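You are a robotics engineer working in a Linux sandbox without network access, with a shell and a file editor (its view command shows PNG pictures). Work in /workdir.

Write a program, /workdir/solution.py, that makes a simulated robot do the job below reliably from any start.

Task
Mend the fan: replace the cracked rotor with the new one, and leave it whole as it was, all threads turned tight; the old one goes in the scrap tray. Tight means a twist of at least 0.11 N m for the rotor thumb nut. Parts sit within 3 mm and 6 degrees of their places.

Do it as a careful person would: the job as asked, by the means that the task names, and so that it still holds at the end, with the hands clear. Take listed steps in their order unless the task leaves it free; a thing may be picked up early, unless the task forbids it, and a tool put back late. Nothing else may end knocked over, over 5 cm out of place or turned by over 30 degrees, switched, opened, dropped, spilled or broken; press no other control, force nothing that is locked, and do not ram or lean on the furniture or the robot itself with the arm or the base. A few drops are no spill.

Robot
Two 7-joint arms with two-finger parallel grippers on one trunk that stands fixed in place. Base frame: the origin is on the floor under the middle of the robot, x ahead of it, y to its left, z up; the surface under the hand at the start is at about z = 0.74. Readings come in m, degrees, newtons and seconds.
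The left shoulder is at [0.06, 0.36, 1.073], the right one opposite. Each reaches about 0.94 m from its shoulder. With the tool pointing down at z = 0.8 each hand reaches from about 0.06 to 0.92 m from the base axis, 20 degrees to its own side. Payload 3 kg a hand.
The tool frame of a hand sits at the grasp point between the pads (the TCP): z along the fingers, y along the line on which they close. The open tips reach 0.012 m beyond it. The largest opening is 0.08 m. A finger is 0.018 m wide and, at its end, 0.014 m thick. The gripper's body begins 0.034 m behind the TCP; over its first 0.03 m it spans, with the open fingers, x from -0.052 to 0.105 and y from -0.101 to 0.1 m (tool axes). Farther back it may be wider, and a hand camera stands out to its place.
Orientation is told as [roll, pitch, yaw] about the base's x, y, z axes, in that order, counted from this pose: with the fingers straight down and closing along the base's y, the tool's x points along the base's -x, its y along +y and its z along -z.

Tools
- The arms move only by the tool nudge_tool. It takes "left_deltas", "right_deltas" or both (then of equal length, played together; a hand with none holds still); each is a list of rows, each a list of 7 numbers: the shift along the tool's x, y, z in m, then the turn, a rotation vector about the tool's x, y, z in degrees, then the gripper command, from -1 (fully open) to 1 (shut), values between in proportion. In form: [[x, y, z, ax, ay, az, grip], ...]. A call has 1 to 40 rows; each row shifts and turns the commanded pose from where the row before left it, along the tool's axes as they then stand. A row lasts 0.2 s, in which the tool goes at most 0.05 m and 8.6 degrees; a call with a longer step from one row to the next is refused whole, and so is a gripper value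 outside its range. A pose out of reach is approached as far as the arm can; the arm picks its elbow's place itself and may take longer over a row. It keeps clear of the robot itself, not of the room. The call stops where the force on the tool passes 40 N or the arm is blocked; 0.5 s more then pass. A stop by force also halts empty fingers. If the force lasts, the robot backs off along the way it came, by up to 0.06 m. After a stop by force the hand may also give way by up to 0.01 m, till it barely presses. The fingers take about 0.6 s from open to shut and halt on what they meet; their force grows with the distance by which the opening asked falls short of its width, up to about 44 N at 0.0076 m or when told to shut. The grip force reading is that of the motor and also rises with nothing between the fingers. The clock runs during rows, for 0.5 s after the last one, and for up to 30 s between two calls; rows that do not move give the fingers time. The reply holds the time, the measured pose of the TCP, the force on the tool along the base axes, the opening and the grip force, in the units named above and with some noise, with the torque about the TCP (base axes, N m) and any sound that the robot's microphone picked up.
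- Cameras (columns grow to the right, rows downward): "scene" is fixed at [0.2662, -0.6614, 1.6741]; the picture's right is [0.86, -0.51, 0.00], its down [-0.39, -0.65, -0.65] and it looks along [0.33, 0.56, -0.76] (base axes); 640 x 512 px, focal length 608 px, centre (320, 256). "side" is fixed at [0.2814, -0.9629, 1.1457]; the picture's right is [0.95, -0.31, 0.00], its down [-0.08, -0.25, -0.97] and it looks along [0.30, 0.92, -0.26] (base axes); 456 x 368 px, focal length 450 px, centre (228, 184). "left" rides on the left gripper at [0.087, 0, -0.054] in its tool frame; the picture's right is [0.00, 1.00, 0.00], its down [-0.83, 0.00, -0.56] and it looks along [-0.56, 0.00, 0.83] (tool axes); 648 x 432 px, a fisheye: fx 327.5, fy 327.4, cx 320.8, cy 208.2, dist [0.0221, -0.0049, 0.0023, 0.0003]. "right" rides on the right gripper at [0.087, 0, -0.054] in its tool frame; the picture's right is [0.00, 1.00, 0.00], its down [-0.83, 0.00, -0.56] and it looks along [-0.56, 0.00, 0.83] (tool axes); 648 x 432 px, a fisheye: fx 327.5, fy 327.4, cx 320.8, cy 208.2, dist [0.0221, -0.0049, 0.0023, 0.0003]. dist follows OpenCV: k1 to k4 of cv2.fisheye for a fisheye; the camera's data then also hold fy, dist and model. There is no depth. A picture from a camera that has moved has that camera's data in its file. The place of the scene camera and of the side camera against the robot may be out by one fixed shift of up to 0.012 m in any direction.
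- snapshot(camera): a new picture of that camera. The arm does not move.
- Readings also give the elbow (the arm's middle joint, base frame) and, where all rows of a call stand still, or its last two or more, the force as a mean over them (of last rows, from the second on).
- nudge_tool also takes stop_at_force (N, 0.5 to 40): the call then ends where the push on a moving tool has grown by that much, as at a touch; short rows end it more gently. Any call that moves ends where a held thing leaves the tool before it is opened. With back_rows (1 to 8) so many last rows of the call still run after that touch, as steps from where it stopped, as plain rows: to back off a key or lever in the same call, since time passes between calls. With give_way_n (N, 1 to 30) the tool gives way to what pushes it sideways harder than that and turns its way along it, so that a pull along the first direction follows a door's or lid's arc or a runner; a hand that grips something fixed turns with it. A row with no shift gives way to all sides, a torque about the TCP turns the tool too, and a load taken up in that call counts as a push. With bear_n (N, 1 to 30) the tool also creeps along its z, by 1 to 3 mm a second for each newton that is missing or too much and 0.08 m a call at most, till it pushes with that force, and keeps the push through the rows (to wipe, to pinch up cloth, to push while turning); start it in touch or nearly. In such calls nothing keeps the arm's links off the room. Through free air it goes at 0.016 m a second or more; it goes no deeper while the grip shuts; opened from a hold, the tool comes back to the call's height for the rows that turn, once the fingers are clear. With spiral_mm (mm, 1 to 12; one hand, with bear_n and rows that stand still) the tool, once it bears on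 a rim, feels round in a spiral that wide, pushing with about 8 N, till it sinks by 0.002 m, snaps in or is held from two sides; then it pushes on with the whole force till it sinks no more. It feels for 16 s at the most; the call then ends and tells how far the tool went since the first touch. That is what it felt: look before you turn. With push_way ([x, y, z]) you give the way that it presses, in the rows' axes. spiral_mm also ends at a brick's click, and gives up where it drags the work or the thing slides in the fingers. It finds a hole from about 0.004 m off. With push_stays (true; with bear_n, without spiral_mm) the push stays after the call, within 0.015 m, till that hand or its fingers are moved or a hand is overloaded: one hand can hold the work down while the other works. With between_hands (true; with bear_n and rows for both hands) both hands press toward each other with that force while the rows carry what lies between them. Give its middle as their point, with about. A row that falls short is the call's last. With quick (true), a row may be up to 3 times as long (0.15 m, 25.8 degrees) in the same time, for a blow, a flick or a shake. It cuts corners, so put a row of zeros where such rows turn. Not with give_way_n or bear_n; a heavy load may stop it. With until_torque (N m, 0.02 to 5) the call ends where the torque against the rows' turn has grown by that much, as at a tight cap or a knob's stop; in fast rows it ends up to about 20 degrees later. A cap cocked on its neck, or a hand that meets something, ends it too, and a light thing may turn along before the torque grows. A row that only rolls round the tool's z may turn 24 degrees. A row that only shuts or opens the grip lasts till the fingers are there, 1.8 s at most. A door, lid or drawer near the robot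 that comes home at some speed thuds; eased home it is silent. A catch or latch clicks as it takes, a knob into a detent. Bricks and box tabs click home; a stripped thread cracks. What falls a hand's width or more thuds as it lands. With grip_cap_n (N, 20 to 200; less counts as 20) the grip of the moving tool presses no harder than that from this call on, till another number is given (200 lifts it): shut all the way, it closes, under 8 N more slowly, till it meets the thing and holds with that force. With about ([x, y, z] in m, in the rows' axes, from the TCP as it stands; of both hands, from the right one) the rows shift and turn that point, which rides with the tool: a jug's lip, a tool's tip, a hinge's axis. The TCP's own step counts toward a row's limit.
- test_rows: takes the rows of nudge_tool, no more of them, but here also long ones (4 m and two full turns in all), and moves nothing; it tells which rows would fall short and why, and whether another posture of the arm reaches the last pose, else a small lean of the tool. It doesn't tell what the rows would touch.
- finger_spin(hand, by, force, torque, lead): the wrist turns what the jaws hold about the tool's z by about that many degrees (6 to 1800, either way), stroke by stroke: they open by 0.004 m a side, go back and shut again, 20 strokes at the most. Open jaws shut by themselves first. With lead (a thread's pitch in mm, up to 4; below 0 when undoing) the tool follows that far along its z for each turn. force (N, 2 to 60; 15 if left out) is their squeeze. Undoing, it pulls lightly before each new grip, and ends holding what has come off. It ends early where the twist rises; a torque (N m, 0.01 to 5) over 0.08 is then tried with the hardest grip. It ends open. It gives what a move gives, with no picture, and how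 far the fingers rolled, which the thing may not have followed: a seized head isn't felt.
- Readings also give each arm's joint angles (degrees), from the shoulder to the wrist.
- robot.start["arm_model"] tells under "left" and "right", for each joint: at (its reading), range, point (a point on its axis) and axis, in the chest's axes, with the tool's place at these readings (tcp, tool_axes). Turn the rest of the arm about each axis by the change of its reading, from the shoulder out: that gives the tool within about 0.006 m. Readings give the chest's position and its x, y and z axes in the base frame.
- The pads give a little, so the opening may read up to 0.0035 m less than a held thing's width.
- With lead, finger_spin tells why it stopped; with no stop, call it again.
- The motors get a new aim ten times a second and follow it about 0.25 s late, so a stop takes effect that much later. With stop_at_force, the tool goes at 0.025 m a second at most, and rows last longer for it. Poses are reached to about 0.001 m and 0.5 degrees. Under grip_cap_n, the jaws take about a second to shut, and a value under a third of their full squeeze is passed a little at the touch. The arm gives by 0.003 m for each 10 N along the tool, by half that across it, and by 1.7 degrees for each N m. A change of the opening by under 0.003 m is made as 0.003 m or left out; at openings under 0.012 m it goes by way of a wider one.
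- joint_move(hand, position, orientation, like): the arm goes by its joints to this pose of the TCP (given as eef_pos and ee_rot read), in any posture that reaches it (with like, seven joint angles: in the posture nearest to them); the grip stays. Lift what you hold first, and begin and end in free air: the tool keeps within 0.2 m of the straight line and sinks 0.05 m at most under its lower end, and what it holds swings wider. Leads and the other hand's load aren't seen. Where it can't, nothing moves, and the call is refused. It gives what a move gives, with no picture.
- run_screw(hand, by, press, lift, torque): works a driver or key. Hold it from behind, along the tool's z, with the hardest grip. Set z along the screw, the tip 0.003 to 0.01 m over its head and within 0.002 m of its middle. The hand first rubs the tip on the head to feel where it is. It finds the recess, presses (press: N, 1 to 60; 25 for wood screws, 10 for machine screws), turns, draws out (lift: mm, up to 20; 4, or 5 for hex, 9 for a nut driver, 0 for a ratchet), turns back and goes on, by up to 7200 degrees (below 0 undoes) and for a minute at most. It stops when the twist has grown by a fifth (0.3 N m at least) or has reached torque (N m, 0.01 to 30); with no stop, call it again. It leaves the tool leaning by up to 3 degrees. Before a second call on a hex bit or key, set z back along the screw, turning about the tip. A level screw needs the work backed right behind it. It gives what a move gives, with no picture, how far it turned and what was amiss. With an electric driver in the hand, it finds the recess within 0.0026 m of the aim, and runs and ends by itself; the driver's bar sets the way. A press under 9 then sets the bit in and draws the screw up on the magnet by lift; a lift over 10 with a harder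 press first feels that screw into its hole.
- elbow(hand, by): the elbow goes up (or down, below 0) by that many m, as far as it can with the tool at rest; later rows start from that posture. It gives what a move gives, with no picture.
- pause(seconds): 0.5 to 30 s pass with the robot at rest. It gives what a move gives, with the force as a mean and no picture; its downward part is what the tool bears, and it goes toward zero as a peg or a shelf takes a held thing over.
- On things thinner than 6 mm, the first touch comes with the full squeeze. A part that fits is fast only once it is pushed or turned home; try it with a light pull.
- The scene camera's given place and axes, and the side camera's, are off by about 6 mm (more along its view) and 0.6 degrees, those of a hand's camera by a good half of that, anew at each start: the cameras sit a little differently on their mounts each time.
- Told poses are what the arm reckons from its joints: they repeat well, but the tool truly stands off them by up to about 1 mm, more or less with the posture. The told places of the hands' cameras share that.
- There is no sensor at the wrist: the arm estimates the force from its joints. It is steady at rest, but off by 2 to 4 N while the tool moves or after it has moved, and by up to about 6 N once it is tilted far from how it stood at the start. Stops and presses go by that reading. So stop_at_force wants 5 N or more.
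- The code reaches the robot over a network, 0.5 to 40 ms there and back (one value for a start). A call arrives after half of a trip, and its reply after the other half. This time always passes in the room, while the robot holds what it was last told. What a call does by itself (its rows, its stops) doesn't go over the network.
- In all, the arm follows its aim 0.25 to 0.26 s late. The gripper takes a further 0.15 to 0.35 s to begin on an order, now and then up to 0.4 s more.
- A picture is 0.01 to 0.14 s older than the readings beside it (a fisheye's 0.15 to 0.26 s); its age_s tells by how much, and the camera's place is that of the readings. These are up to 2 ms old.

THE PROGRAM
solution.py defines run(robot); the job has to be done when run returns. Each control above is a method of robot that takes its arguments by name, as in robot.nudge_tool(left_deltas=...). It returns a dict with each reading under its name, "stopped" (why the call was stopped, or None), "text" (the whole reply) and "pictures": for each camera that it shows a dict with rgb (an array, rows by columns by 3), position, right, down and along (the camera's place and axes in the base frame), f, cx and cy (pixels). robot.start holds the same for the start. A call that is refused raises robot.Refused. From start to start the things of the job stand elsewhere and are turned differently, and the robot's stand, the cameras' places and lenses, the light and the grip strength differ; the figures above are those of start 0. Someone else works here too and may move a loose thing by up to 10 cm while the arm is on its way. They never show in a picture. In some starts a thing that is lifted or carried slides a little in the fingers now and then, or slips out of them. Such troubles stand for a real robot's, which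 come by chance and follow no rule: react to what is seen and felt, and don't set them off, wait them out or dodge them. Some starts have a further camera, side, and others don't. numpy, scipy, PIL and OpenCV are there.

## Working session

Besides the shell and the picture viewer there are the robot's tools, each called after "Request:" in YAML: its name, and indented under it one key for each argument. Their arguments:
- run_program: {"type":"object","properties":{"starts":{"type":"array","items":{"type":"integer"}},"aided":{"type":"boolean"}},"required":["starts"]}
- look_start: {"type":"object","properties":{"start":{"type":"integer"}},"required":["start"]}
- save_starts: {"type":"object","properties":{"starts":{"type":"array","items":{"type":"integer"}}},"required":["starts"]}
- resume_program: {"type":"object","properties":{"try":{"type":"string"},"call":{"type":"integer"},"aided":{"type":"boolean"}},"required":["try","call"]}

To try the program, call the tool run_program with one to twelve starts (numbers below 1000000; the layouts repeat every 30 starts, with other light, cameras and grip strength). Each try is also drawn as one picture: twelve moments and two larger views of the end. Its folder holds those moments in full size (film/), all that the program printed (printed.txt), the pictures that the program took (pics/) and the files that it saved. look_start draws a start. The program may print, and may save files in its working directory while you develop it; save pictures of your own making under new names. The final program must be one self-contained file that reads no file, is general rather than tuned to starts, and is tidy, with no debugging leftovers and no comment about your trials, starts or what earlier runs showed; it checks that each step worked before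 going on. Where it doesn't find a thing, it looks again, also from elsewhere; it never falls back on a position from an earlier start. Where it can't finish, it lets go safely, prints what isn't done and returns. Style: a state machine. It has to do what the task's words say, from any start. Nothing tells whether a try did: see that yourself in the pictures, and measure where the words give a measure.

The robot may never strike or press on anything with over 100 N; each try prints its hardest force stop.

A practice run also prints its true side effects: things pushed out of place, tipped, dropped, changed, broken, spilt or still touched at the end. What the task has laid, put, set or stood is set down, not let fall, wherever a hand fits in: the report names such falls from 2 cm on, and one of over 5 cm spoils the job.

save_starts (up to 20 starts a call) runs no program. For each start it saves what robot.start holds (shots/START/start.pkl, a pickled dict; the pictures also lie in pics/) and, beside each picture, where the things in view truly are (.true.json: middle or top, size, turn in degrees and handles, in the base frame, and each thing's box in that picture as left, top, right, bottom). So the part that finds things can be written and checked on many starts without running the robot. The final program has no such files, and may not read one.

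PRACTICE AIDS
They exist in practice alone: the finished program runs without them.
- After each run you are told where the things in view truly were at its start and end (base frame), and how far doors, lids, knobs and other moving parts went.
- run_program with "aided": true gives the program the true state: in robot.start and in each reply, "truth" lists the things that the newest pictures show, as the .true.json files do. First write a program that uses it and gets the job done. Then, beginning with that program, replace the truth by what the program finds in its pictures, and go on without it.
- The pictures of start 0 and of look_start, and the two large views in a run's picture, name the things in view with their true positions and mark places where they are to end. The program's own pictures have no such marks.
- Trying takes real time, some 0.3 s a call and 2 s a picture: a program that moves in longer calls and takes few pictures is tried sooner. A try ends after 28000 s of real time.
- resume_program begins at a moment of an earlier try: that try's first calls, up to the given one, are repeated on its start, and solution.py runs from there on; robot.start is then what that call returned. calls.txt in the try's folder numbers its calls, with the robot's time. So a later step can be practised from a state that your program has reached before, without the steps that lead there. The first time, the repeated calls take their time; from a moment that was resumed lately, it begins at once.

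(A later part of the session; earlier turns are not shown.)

```bash
cd /workdir && ls && wc -l src/*.py && cat src/p0_head.py src/p1_see.py
```

```text
build.sh
dev
dev_old
pics
runs
shots
solution.py
src
start0
   20 src/p0_head.py
  285 src/p1_see.py
  169 src/p2_parts.py
  198 src/p3_hand.py
   66 src/p4_bench.py
  499 src/p5_skills.py
  263 src/p6_job.py
 1500 total
"""Mends the table fan.

A state machine takes the fan apart (clips, guard, thumb nut, cracked rotor), lays the cracked rotor in the
scrap tray and builds the fan up again with the new one. Every place comes from the hands' cameras: the
outlines of the parts are fitted to the edges in their pictures. Units are m, degrees and newtons.
"""
import copy
import itertools
import math
import re
from collections import Counter
from dataclasses import dataclass, replace
from enum import Enum
from functools import partial

import cv2
import numpy as np
from scipy.spatial.transform import Rotation

TABLE = 0.74
# ---------------------------------------------------------------- geometry

def turn(degrees, axis="z"):
    return Rotation.from_euler(axis, degrees, degrees=True).as_matrix()


def wrap(degrees, period=360.0):
    return (degrees + period / 2) % period - period / 2


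def unit(v):
    return v / np.maximum(np.linalg.norm(v, axis=-1, keepdims=True), 1e-12)


def gap(a, b):
    """Distance between two places, seen from above."""
    return math.hypot(a[0] - b[0], a[1] - b[1])


def circle(radius, z=0.0, count=48):
    a = np.linspace(0, 2 * np.pi, count, endpoint=False)
    return np.column_stack([radius * np.cos(a), radius * np.sin(a), np.full(count, z)])


class Pose:
    """Place and axes of a thing or a tool."""

    def __init__(self, p, R=None):
        self.p = np.array(p, float)
        self.R = np.eye(3) if R is None else R

    def __mul__(self, other):
        return Pose(self.p + self.R @ other.p, self.R @ other.R)

    def inverse(self):
        return Pose(-self.R.T @ self.p, self.R.T)

    def place(self, points):
        return self.p + np.asarray(points) @ self.R.T

    def at_height(self, z):
        return Pose([self.p[0], self.p[1], z], self.R)

    def raised(self, by):
        return self.at_height(self.p[2] + by)

    def stepped(self, step):
        """This pose after a shift and a turn (m, radians) along its own axes."""
        return self * Pose(step[:3], Rotation.from_rotvec(step[3:]).as_matrix())

    @property
    def yaw(self):
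        return math.degrees(math.atan2(-self.R[0, 1], self.R[1, 1]))

    @property
    def tilt(self):
        return math.degrees(math.acos(np.clip(self.R[2, 2], -1, 1)))


def upright(xy, z, yaw=0.0):
    return Pose([xy[0], xy[1], z], turn(yaw))


def leaning(place, yaw, lean):
    return Pose(place, turn(yaw) @ turn(lean, "y"))


# ---------------------------------------------------------------- shapes
# A shape is a list of pieces. A piece has a colour and gives its outline as seen from an eye:
# closed loops of points, each with +1 if the piece lies inside the loop and -1 if outside.

def spread(corners, count):
    loop = np.vstack([corners, corners[:1]])
    run = np.r_[0, np.cumsum(np.linalg.norm(np.diff(loop, axis=0), axis=1))]
    at = (np.arange(count) + 0.5) * run[-1] / count
    return np.column_stack([np.interp(at, run, axis) for axis in loop.T])


class Solid:
    """A convex piece, given by points on its skin."""

    def __init__(self, colour, points, count=60):
        self.colour, self.points, self.count = colour, np.array(points, float), count

    def outline(self, eye):
        rays = self.points - eye
        axes = np.linalg.svd(rays.mean(0)[None])[2]
        flat = rays @ axes[1:].T / np.abs(rays @ axes[0])[:, None]
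        hull = cv2.convexHull(flat.astype(np.float32), returnPoints=False)[:, 0]
        return [(spread(self.points[hull], self.count), 1)]


class Sheet:
    """A thin piece, given by the corners of its rim."""

    def __init__(self, colour, corners, count=60):
        self.colour, self.points = colour, spread(np.array(corners, float), count)

    def outline(self, eye):
        return [(self.points, 1)]


class Hoop:
    """A level ring of round wire."""

    def __init__(self, colour, radius, z, wire, count=110):
        self.colour, self.points, self.wire = colour, circle(radius, z, count), wire

    def outline(self, eye):
        along = np.roll(self.points, -1, 0) - np.roll(self.points, 1, 0)
        side = unit(np.cross(along, self.points - eye))
        side *= self.wire * np.sign(np.sum(side[:, :2] * self.points[:, :2]))
        return [(self.points + side, 1), (self.points - side, -1)]


def drum(colour, radius, low, high, round_top=0.0, round_foot=0.0, count=60):
    """An upright cylinder with rounded edges."""
    rings = []
    for a in np.linspace(0, np.pi / 2, 5):
        rings.append(circle(radius - round_top * (1 - np.cos(a)), high - round_top * (1 - np.sin(a))))
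        rings.append(circle(radius - round_foot * (1 - np.cos(a)), low + round_foot * (1 - np.sin(a))))
    return Solid(colour, np.vstack(rings), count)


def placed(shape, pose):
    pieces = [copy.copy(piece) for piece in shape]
    for piece in pieces:
        piece.points = pose.place(piece.points)
    return pieces


# ---------------------------------------------------------------- pictures

# Colours as ranges of log(red / green), log(blue / green) and log(green), counted from the table top's.
COLOURS = {
    "red": ((0.40, 9), (-0.15, 9), (-9, 9)),
    "orange": ((0.13, 0.62), (-9, 0.10), (-9, 9)),
    "green": ((-9, -0.42), (-9, 0.52), (-9, 9)),
    "blue": ((-9, -0.36), (0.50, 9), (-9, 9)),
    "pale": ((-0.42, -0.08), (0.16, 0.50), (-0.55, 9)),
    "grey": ((-0.42, -0.08), (0.16, 0.50), (-1.1, 9)),
    "tan": ((-0.15, 0.15), (-0.40, -0.08), (-9, 9)),
    "wood": ((-0.08, 0.08), (-0.08, 0.10), (-0.9, 9)),
}
EDGE_WEIGHT = 0.5


def sample(image, uv):
    flat = uv.reshape(len(uv), -1, 2).astype(np.float32)
    values = cv2.remap(image, flat[..., 0], flat[..., 1], cv2.INTER_LINEAR)
    return values.reshape(uv.shape[:-1] + image.shape[2:])


class Camera:
    """What has been learnt of one camera: how it sits on its mount and how it shows the table top."""

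    def __init__(self):
        self.mount = Pose([0, 0, 0])
        self.doubt = np.r_[[0.004] * 3, np.radians([0.4] * 3)]  # how far off that it may sit, along and about its axes
        self.wood = None


class View:
    """One fisheye picture with its lens and place."""

    def __init__(self, picture, camera):
        self.camera = camera
        self.told = Pose(picture["position"], Rotation.from_matrix(
            np.array([picture["right"], picture["down"], picture["along"]]).T).as_matrix())
        self.focal = np.array([picture["f"], picture["fy"]])
        self.centre = np.array([picture["cx"], picture["cy"]])
        self.dist = picture["dist"]
        self.rgb = cv2.GaussianBlur(np.asarray(picture["rgb"], np.float32), (0, 0), 0.7)
        self.size = np.array(self.rgb.shape[1::-1])
        red, green, blue = np.moveaxis(np.log(self.rgb + 6), -1, 0)
        self.tint = np.dstack([red - green, blue - green, green])
        self.masks = {}
        if camera.wood is None:
            camera.wood = self.table_tint()

    @property
    def pose(self):
        return self.told * self.camera.mount

    def project(self, points):
        pose = self.pose
        q = (np.asarray(points) - pose.p) @ pose.R
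        off = np.hypot(q[..., 0], q[..., 1]) + 1e-12
        angle = np.arctan2(off, q[..., 2])
        stretch = 1 + sum(k * angle ** (2 * i + 2) for i, k in enumerate(self.dist))
        return self.centre + self.focal * q[..., :2] * (angle * stretch / off)[..., None]

    def shows(self, uv, margin=2):
        return np.all((uv >= margin) & (uv < self.size - 1 - margin), axis=-1)

    def table_tint(self):
        """The commonest tint of the working surface in front of the robot."""
        x, y = np.mgrid[0.35:0.9:0.01, -0.6:0.6:0.01]
        uv = self.project(np.dstack([x, y, np.full_like(x, TABLE)])).reshape(-1, 2)
        tints = sample(self.tint, uv[self.shows(uv)])
        warmth = tints[:, 0] - tints[:, 1]
        tints = tints[warmth > np.percentile(warmth, 85) - 0.2]
        tint = np.median(tints, 0)
        return np.median(tints[np.linalg.norm(tints[:, :2] - tint[:2], axis=1) < 0.1], 0)

    def mask(self, colour):
        """How well each pixel fits a colour, from 0 to 1."""
        if colour not in self.masks:
            low, high = np.array(COLOURS[colour], np.float32).T
            tint = self.tint - self.camera.wood.astype(np.float32)
            inside = np.minimum(tint - low, high - tint).min(-1)
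            self.masks[colour] = np.clip(0.5 + inside / 0.08, 0, 1)
        return self.masks[colour]

    def share(self, colour, points):
        """How well the picture fits a colour at these places; nan where it doesn't show them."""
        uv = self.project(points)
        return np.where(self.shows(uv), sample(self.mask(colour), uv), np.nan)

    def edges(self, colour, uv, outward, reach):
        """How far out from each pixel, along its normal, the colour ends; nan where it doesn't."""
        t = np.arange(-reach - 2, reach + 2.01, 0.5)
        lines = uv[:, None] + t[:, None] * outward[:, None]
        fits, rgb = sample(self.mask(colour), lines), sample(self.rgb, lines)
        drop = fits[:, :-8] - fits[:, 8:]
        steep = np.linalg.norm(rgb[:, 2:] - rgb[:, :-2], axis=-1) / (np.linalg.norm(rgb, axis=-1).mean(1)[:, None] + 40)
        before, here, after = steep[:, 2:-4], steep[:, 3:-3], steep[:, 4:-2]
        t = t[4:-4]
        good = (drop > 0.4) & (here > 0.015) & (here >= before) & (here >= after) & self.shows(lines[:, 4:-4], 4)
        score = np.where(good, drop * np.sqrt(here) * (1 - 0.5 * (t / reach) ** 2), 0)
        best = np.arange(len(uv)), score.argmax(1)
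        peak = 0.25 * (before - after)[best] / np.minimum((before - 2 * here + after)[best], -1e-9)
        return np.where(score[best] > 0, t[best[1]] + peak, np.nan)

    def compare(self, shape, pose, reach):
        """Outline points of a shape, the pixels gained per metre that each moves, and how far off the edges lie."""
        eye = pose.inverse().place(self.pose.p)
        found = []
        for piece in shape:
            for loop, sign in piece.outline(eye):
                points = pose.place(loop)
                uv = self.project(points)
                along = np.roll(uv, -1, 0) - np.roll(uv, 1, 0)
                outward = unit(np.column_stack([along[:, 1], -along[:, 0]]))
                outward *= sign * np.sign(np.sum((uv - uv.mean(0)) * outward))
                gain = np.column_stack([np.sum((self.project(points + 1e-5 * axis) - uv) * outward, 1)
                                        for axis in np.eye(3)]) / 1e-5
                found.append((points, gain, self.edges(piece.colour, uv, outward, reach)))
        return [np.concatenate(column) for column in zip(*found)]


def fit(shape, guess, views, shift, swing=(0, 0, 0), reach=12, learn=False):
    """Moves a shape till its outline lies on the edges in some views of one camera.

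    shift (m) and swing (degrees) tell how far off the guess may be, along and about its own axes.
    The camera's place on its mount is fitted too as far as it is in doubt, and kept if learn is set.
    Gives the pose and the share of the outline that lies on an edge.
    """
    camera = views[0].camera
    mount = camera.mount
    sigma = np.r_[shift, np.radians(swing), camera.doubt]
    state = np.zeros(12)
    pose, support = guess, 0.0
    for span in (reach, reach, max(reach // 2, 3), max(reach // 3, 3), 3, 2, 2):
        slopes, offs = [], []
        for view in views:
            points, gain, off = view.compare(shape, pose, span)
            lens = view.pose
            slopes.append(np.hstack([gain @ pose.R, np.cross(points - pose.p, gain) @ pose.R,
                                     -gain @ lens.R, -np.cross(points - lens.p, gain) @ lens.R]))
            offs.append(off)
        slope, off = np.vstack(slopes) * sigma, np.concatenate(offs)
        seen = np.isfinite(off)
        slope, off = slope[seen], off[seen]
        step = np.zeros(12)
        for scale in (span / 2, span / 3, span / 5, span / 5):
            weight = EDGE_WEIGHT / (1 + ((off - slope @ step) / scale) ** 2) ** 2
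            step = np.linalg.solve((slope.T * weight) @ slope + np.eye(12), (slope.T * weight) @ off - state)
        support = np.sum(np.abs(off - slope @ step) < 1.0) / len(seen)
        state += step
        pose = pose.stepped((step * sigma)[:6])
        camera.mount = camera.mount.stepped((step * sigma)[6:])
    if not learn:
        camera.mount = mount
    return pose, support
```

```bash
cd /workdir && cat src/p2_parts.py
```

```text
# ---------------------------------------------------------------- the things of the job

GRAIN = 0.0025  # cell of the plan views in which things are looked for


@dataclass(eq=False)
class Part:
    """A thing of the job. Its own axes start in the middle of its foot."""

    name: str
    shape: list
    blocks: list  # upright cylinders that hold it: x, y, radius, low, high
    period: float = 0.0  # the turn after which it looks the same; 0 if it is round
    least: float = 0.35  # the share of its outline that must show
    grasp: float = 0.0  # height of the TCP over its foot
    turns: int = 15  # the hand may take it at yaws this far apart
    width: float = 0.0  # opening of the jaws that hold it
    seat: Pose = None  # its place on the fan
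    entry: float = 0.0  # height over the seat at which it meets the shaft or pin
    seated: bool = True
    pose: Pose = None
    hand: object = None

    @property
    def radius(self):
        return max(math.hypot(x, y) + radius for x, y, radius, _, _ in self.blocks)

    @property
    def middle(self):
        return np.array([0, 0, max(high for *_, high in self.blocks) / 2])


PIN = 0.118  # from the fan's axis
RIM = TABLE + 0.143  # the level on which the guard lies, where the fan's own axes start
CAGE = RIM - 0.03  # the floor of the fan's open cage
TRAY_HALF, TRAY_FLOOR = 0.1, 0.004
KNOB = [drum("green", 0.0217, 0.0395, 0.0575, 0.001, 0.003, count=80)]
BLADE = np.array([[7.8, -17.4, 6.3], [16.6, -30.7, 7.3], [41.7, -56.2, 8.1], [41.5, -66.2, 6.7],
                  [29.3, -76.9, 4.3], [15.5, -80.9, 2.3], [0, -82.4, 0]]) / 1000


def tab(side, low, high):
    return Solid("pale", [[x, side * y, z] for x in (-0.012, 0.012) for y in (0.103, 0.13) for z in (low, high)], 70)


def make_fan():
    shape = [Hoop("pale", 0.1, -0.0025, 0.003), tab(1, -0.0045, 0), tab(-1, -0.0045, 0)]
    foot = [(0, 0, 0.076, -0.143, -0.133), (0, 0, 0.045, -0.143, -0.025), (0, 0, 0.02, -0.025, 0.024)]
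    cage = [(0, 0, 0.09, -0.04, -0.032)] + [(x, y, 0.009, -0.03, 0.001) for x, y, _ in circle(0.097)]
    pins = [(0, PIN, 0.017, -0.005, 0.016), (0, -PIN, 0.017, -0.005, 0.016)]
    return Part("fan", shape, foot + cage + pins, period=180, least=0.15, seated=False)


def make_guard():
    shape = [Hoop("pale", 0.1, 0.0043, 0.003), tab(1, 0, 0.004), tab(-1, 0, 0.004)] + KNOB
    blocks = [(0, 0, 0.104, 0, 0.045), (0, 0, 0.022, 0, 0.058), (0, PIN, 0.017, 0, 0.004), (0, -PIN, 0.017, 0, 0.004)]
    return Part("guard", shape, blocks, period=180, least=0.25, grasp=0.059, turns=360, width=0.042,
                seat=Pose([0, 0, 0]), entry=0.016)


def make_clip(hand):
    return Part(f"{hand.name} clip", [drum("red", 0.00873, 0, 0.02, 0.0024, 0.0011)], [(0, 0, 0.012, 0, 0.02)],
                grasp=0.016, width=0.017, seat=upright((0, hand.side * PIN), 0.004, -90 * hand.side), entry=0.012,
                hand=hand)


def make_nut():
    return Part("thumb nut", [drum("orange", 0.0142, 0, 0.0195, 0.003)], [(0, 0, 0.015, 0, 0.02)],
                grasp=0.016, width=0.027, seat=Pose([0, 0, 0.0115]), entry=0.0115)


def make_rotor(name, colour, seated):
    blade = [Sheet(colour, np.vstack([BLADE, BLADE[-2::-1] * [-1, 1, -1]]) + [0, 0, 0.012])]
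    shape = [drum(colour, 0.0192, 0, 0.034)]
    for yaw in (0, 120, 240):
        shape += placed(blade, upright((0, 0), 0, yaw))
    return Part(name, shape, [(0, 0, 0.083, 0, 0.021), (0, 0, 0.02, 0, 0.034)], period=120, least=0.2,
                grasp=0.0355, turns=120, width=0.037, seat=Pose([0, 0, -0.023]), entry=0.046, seated=seated)


def make_tray():
    corners = np.array([[1, 1, 0], [-1, 1, 0], [-1, -1, 0], [1, -1, 0]])
    skin = [circle(0.0185, z) + corner * (half - 0.0185) for half, z in ((TRAY_HALF - 0.004, 0), (TRAY_HALF, 0.02))
            for corner in corners]
    wall = [(x, y, 0.006, 0, 0.022) for x, y, _ in spread(corners * (TRAY_HALF - 0.004), 48)]
    return Part("scrap tray", [Solid("grey", np.vstack(skin), 120)], wall + [(0, 0, TRAY_HALF, 0, 0)],
                period=90, least=0.15, seated=False)


# ---------------------------------------------------------------- finding things

def disc(radius):
    return cv2.getStructuringElement(cv2.MORPH_ELLIPSE, (2 * radius + 1, 2 * radius + 1))


def stencil(pieces, radius):
    """A filter that answers to the plan view of these pieces."""
    half = round(radius / GRAIN) + 8
    ink = np.zeros((2 * half + 1, 2 * half + 1), np.float32)
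    for piece in pieces:
        for loop, sign in piece.outline([0, 0, 10]):
            cv2.fillPoly(ink, [np.round(loop[:, 1::-1] / GRAIN + half).astype(np.int32)], float(sign > 0))
    halo = cv2.dilate(ink, disc(6)) - cv2.dilate(ink, disc(2))
    return ink / ink.sum() - halo / halo.sum()


def sightings(view, part, around, within):
    """Rough poses, the likeliest first, at which a picture may show a part standing about a pose."""
    span = np.arange(-within - part.radius, within + part.radius, GRAIN)
    x, y = np.meshgrid(span, span, indexing="ij")
    places = np.dstack([x, y, 0 * x]) + around.p
    yaws = around.yaw + (np.arange(-part.period / 2, part.period / 2, 4) if part.period else np.zeros(1))
    colours = {piece.colour for piece in part.shape}
    scores = np.zeros((len(yaws),) + x.shape, np.float32)
    for colour in colours:
        pieces = [piece for piece in part.shape if piece.colour == colour]
        level = np.mean([piece.points[:, 2].mean() for piece in pieces])
        plan = np.nan_to_num(view.share(colour, places + [0, 0, level])).astype(np.float32)
        kernel = stencil(pieces, part.radius)
        for score, yaw in zip(scores, yaws):
            turned = cv2.warpAffine(kernel, cv2.getRotationMatrix2D((len(kernel) // 2,) * 2, yaw, 1), kernel.shape)
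            score += cv2.filter2D(plan, -1, turned, borderType=cv2.BORDER_CONSTANT) / len(colours)
    score = scores.max(0) * (np.hypot(x, y) < within)
    poses = []
    while score.max() > 0.2 and len(poses) < 5:
        cell = np.unravel_index(score.argmax(), score.shape)
        poses.append(Pose(places[cell], turn(yaws[scores[:, cell[0], cell[1]].argmax()])))
        score[np.hypot(x - x[cell], y - y[cell]) < 0.03] = 0
    return poses


def best(fits):
    return max(fits, key=lambda found: found[1], default=(None, 0.0))


def fit_resting(part, guess, views, shape=None):
    """Fits a part that can only have slid or turned on what it rests on."""
    up = np.abs(guess.R[2])
    turns = part.period or 45 < guess.tilt < 135
    return fit(shape or part.shape, guess, views, 0.008 * (1 - up), 8 * up * bool(turns))


def fit_held(part, guess, view):
    """Fits a part that may have slid down or twisted between the fingers."""
    if not part.period:
        shift = 0.0003 + 0.004 * np.abs(guess.R[2])
        return best(fit(part.shape, guess.raised(-drop), [view], shift) for drop in (0, 0.005))
    starts = [guess * upright((0, 0), -drop, yaw) for drop in (0, 0.005) for yaw in range(-16, 17, 4)]
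    return best(fit(part.shape, start, [view], (0.0005, 0.0005, 0.004), (1, 1, 5)) for start in starts)


def shows_bore(view, part, end):
    """Whether the end of a round part that lies at this pose shows a dark hole."""
    hole, rim = (sample(view.rgb, view.project(end.place(circle(radius, count=12)))).sum(1)
                 for radius in (0.0012, part.width / 2 - 0.002))
    return np.median(hole) < 0.65 * np.median(rim)


def fit_fallen(part, guess, views):
    """Fits a round part that may stand, lie on its side or stand on its head."""
    middle, flip = guess.place(part.middle), Pose(2 * part.middle, turn(180, "y"))
    starts = [Pose([*middle[:2], guess.p[2] + part.width / 2], turn(heading) @ turn(90, "y")) * Pose(-part.middle)
              for heading in range(0, 180, 30)]
    lying = best(fit(part.shape, start, views, (0.002, 0.005, 0.005), (15, 1, 0)) for start in starts)
    standing = fit(part.shape, guess, views, (0.005, 0.005, 0.002))
    pose, support = lying if lying[1] > standing[1] + 0.05 else standing
    ends = [(view, end) for view in views for end in (pose, pose * flip)]
    view, foot = max(ends, key=lambda seen: unit(seen[1].p - seen[0].pose.p) @ seen[1].R[:, 2])
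    return foot if shows_bore(view, part, foot) else foot * flip, support
```

```bash
cd /workdir && cat src/p3_hand.py src/p4_bench.py
```

```text
# ---------------------------------------------------------------- arms

WRIST = 0.207  # from the TCP up to the wrist
NEAREST, FARTHEST = 0.25, 0.8  # reach of the wrist from the shoulder
STIFFNESS = 3300  # N/m along the tool
PLAY = 0.022  # by which the open jaws are wider than a part
BODY = np.array([[x, y, z] for x in np.linspace(-0.105, 0.052, 8) for y in np.linspace(-0.1, 0.1, 9)
                 for z in np.linspace(0.034, 0.154, 6) if x < -0.1 or x > 0.05 or abs(y) > 0.09 or z < 0.04])


class Trouble(Exception):
    """A step did not go as it should."""


class Hand:
    """One arm. Its poses are those of the TCP, with z up the hand and x pointing away from its camera."""

    TOOL = np.diag([-1.0, 1.0, -1.0])

    def __init__(self, robot, name, readings):
        self.robot, self.name, self.readings = robot, name, readings
        self.side = 1 if name == "left" else -1
        model = robot.start["arm_model"][name]
        self.shoulder = np.add(robot.start["chest position"], model["point"][0])
        self.roll_range = model["range"][6]
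        self.camera = Camera()
        self.opening = 0.08  # what the next rows ask of the jaws
        self.load = self.held = None  # the part that it carries, and that part's pose in the hand
        self.sounds = set()

    def reading(self, key):
        return self.readings[f"{self.name}_{key}"]

    @property
    def pose(self):
        return Pose(self.reading("eef_pos"), turn(self.reading("ee_rot"), "xyz"))

    @property
    def width(self):
        return self.reading("gripper_width")

    @property
    def push(self):
        return self.reading("wrist_force")[2]

    @property
    def lost_load(self):
        return self.load is not None and self.width < 0.012

    def hull(self, opening=None):
        """Points on the gripper and on what it carries."""
        half = (opening or self.opening or self.width) / 2
        fingers = [[x, side * (half + out), z] for x in (-0.009, 0.009) for side in (1, -1)
                   for out, z in ((0, -0.012), (0.014, -0.012), (0.03, 0.015))]
        load = [self.held.place(piece.points[::6]) for piece in self.load.shape] if self.load else []
        return np.vstack([BODY, fingers, *load])

    def depth(self, pose):
        """How far the lowest point of the hand and its load lies under the TCP at a pose."""
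        return -(self.hull() @ pose.R[2]).min()

    def forearm(self, pose):
        """Points along the middle of the wrist and of the lower forearm, with the hand at a pose."""
        wrist = pose.place([0, 0, WRIST])
        back = unit((self.shoulder - wrist) * [1, 1, 0])
        return wrist + np.outer([0, 0.05, 0.1, 0.16, 0.22], back) + np.outer([0, 0, 0, 0.04, 0.09], [0, 0, 1])

    def bearing(self, place):
        return math.degrees(math.atan2(place[1] - self.shoulder[1], place[0] - self.shoulder[0]))

    def roll(self, pose, near=None):
        """About what the last joint reads at a pose."""
        near = np.mean(self.roll_range) if near is None else near
        return near + wrap(self.side * (pose.yaw - self.bearing(pose.p)) - near)

    def reaches(self, pose):
        wrist = pose.place([0, 0, WRIST]) - self.shoulder
        return (NEAREST < math.hypot(*wrist[:2]) and np.linalg.norm(wrist) < FARTHEST
                and self.roll_range[0] + 20 < self.roll(pose) < self.roll_range[1] - 20)

    def way(self, start, goal, step=0.03):
        """Poses along the straight way from one to another; the wrist rolls round the side that it can."""
        now = self.roll(start, self.reading("joint angles")[6])
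        spin = self.side * (self.roll(goal) - now) + wrap(self.bearing(goal.p) - self.bearing(start.p))
        if abs(wrap(spin)) < 15:
            spin = wrap(spin)
        lean = Rotation.from_matrix(start.R.T @ turn(-spin) @ goal.R).as_rotvec(degrees=True)
        count = math.ceil(max(1, np.linalg.norm(goal.p - start.p) / step, (abs(spin) + np.linalg.norm(lean)) / 8))
        return [Pose(start.p + share * (goal.p - start.p),
                     turn(share * spin) @ start.R @ Rotation.from_rotvec(share * lean, degrees=True).as_matrix())
                for share in np.linspace(0, 1, count + 1)]

    def rows(self, poses):
        steps = [a.inverse() * b for a, b in zip(poses, poses[1:])]
        return [[*(self.TOOL @ step.p).tolist(),
                 *(self.TOOL @ Rotation.from_matrix(step.R).as_rotvec(degrees=True)).tolist(),
                 1 - 2 * self.opening / 0.08] for step in steps]

    def rest(self, count):
        return self.rows([Pose([0, 0, 0])] * (count + 1))

    def call(self, control, **arguments):
        try:
            reply = getattr(self.robot, control)(**arguments)
        except self.robot.Refused as refusal:
            raise Trouble(f"{control} was refused: {refusal}") from refusal
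        self.readings.update(reply)
        for sounds in re.findall(r"heard: (.*)", reply["text"]):
            self.sounds.update(re.findall(r"\w+", sounds))
        return reply

    def can_go(self, pose):
        """Asks the robot whether the arm gets to a pose from above."""
        above = pose.raised(0.1)
        rows = self.rows(self.way(self.pose, above, 0.1)[:-1:2] + [above, pose])
        return "fall short" not in self.call("test_rows", **{f"{self.name}_deltas": rows})["text"]

    def play(self, rows, **options):
        """Plays rows and tells whether one of the options ended them; any other stop is trouble."""
        for first in range(0, len(rows), 40):
            reply = self.call("nudge_tool", **{f"{self.name}_deltas": rows[first:first + 40]}, **options)
            stop = reply["stopped"] or ""
            if self.lost_load or "left the tool" in stop:
                raise Trouble(f"the {self.name} hand has lost its hold")
            if "out of reach" in reply["text"]:
                raise Trouble(f"the {self.name} hand fell short")
            if stop and (not options or "its limit" in stop):
                raise Trouble(f"the {self.name} hand was stopped: {stop}")
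            if stop:
                return True
        return False

    def move(self, goal, step=0.03):
        self.play(self.rows(self.way(self.pose, goal, step)))

    def rise(self, by, step=0.015):
        self.move(self.pose.raised(by), step)

    def misses(self, goal, shift=0.0006, swing=0.4):
        miss = self.pose.inverse() * goal
        return np.linalg.norm(miss.p) > shift or miss.tilt > swing or abs(miss.yaw) > swing

    def settle(self, goal):
        """Moves to a pose nearby and takes out what the arm misses it by."""
        for _ in range(3):
            if self.misses(goal):
                self.move(goal, 0.01)

    def feel(self, goal):
        """Moves slowly toward a pose and tells whether it met something on the way."""
        return self.play(self.rows(self.way(self.pose, goal, 0.004)), stop_at_force=6)

    def wriggle(self):
        """Turns the load to and fro under a light push, so that its bore finds the shaft."""
        start = self.pose
        turned = start * upright((0, 0), 0, -64 * self.side)
        self.play(self.rows(self.way(start, turned) + self.way(turned, start)), bear_n=8)
        self.ease()

    def raise_elbow(self):
        """Brings back an elbow that has swung aside, where it could meet the other arm or the things."""
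        out = unit((self.pose.place([0, 0, WRIST]) - self.shoulder)[:2])
        elbow = self.reading("elbow") - self.shoulder
        if abs(out[0] * elbow[1] - out[1] * elbow[0]) > 0.09:
            self.call("elbow", hand=self.name, by=0.3)

    def jaws(self, opening):
        self.opening = opening
        self.play(self.rest(1))

    def take(self, part):
        """Notes that the shut jaws carry a part from now on."""
        self.load, self.held = part, self.pose.inverse() * part.pose
        across, _, along = self.held.R[:, 2]
        if part.period:
            self.held *= upright((0, 0), 0, wrap(self.held.yaw, part.period) - self.held.yaw)
        elif math.hypot(across, along) > 0.9:
            lean = 0 if self.held.tilt < 10 else math.degrees(math.atan2(across, along))
            self.held = leaning(self.held.place(part.middle), 0, lean) * Pose(-part.middle)
        part.seated = False

    def ease(self):
        """Takes off the push that the arm still bears down with."""
        self.play(self.rest(2))
        for _ in range(4):
            if self.push > 6:
                self.rise((self.push - 2) / STIFFNESS, 0.004)

    def let_go(self):
        self.ease()
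        if self.load:
            self.load.pose = self.pose * self.held
        self.load = None
        self.jaws(min(self.width + PLAY, 0.08))

    def look(self):
        self.play(self.rest(2))
        return View(self.call("snapshot", camera=self.name)["pictures"][self.name], self.camera)
# ---------------------------------------------------------------- the table

TALL = TABLE + 0.27  # how high a thing that isn't known may stand
CELL = 0.01
X, Y = np.mgrid[0.1:1.3:CELL, -0.9:0.9:CELL]


def distance(cells):
    """How far each of these cells lies from the nearest that isn't one of them."""
    return CELL * cv2.distanceTransform(cells.astype(np.uint8), cv2.DIST_L2, 5)


class Bench:
    """What is known of the table: how far it reaches, where it is bare, and which things stand on it."""

    def __init__(self, things):
        self.things = things
        self.seen = np.zeros(X.shape, np.uint8)
        self.inland = np.zeros(X.shape)  # each cell's distance from the table's edge
        self.clear = np.zeros(X.shape)  # its distance from what isn't known; below 0 inside that

    def learn(self, view):
        bare = np.nan_to_num(view.share("wood", np.dstack([X, Y, np.full_like(X, TABLE)]))) > 0.5
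        self.note(cv2.morphologyEx(bare.astype(np.uint8), cv2.MORPH_OPEN, disc(1)))

    def account_for(self, thing):
        """Counts the patch that a thing hides as seen."""
        self.note(np.hypot(X - thing.pose.p[0], Y - thing.pose.p[1]) < thing.radius + 0.02)

    def note(self, patch):
        self.seen |= patch
        known = cv2.morphologyEx(self.seen, cv2.MORPH_CLOSE, disc(3))
        rims, _ = cv2.findContours(cv2.morphologyEx(known, cv2.MORPH_OPEN, disc(3)), cv2.RETR_EXTERNAL,
                                   cv2.CHAIN_APPROX_SIMPLE)
        if rims:
            top = cv2.fillConvexPoly(0 * known, cv2.convexHull(max(rims, key=cv2.contourArea)), 1)
            known |= X < X[top > 0].min() + 0.04
            self.inland, self.clear = distance(top), distance(known) - distance(1 - known)

    @staticmethod
    def cell(places):
        index = np.round((np.asarray(places)[..., :2] - [X[0, 0], Y[0, 0]]) / CELL).astype(int)
        return tuple(np.moveaxis(np.clip(index, 0, np.array(X.shape) - 1), -1, 0))

    def blocks(self, without):
        """The cylinders of all things: x, y and z of the middle, radius and half the height."""
        return np.array([[*thing.pose.place([x, y, (low + high) / 2]), radius, (high - low) / 2]
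                         for thing in self.things if thing.pose and thing not in without
                         for x, y, radius, low, high in thing.blocks]).reshape(-1, 5).T

    def bears(self, place):
        return self.inland[self.cell(place)] > 0

    def clearance(self, points, without, girth=0.0):
        """How near balls round these points come to a thing, or to what isn't known and may as well be air."""
        x, y, z, radius, half = self.blocks(without)
        beside = np.hypot(points[:, :1] - x, points[:, 1:2] - y) - radius
        over = np.abs(points[:, 2:] - z) - half
        unknown = np.maximum(self.clear[self.cell(points)] - CELL, points[:, 2] - TALL).min() - girth
        return min(np.maximum(beside, over).min(initial=1) - girth, max(unknown, unknown / 8))

    def room(self, without):
        """How much bare table there is round each cell."""
        x, y, _, radius, _ = self.blocks(without)
        beside = np.hypot(X[..., None] - x, Y[..., None] - y) - radius
        return np.min([self.inland, self.clear, beside.min(-1)], 0)
```

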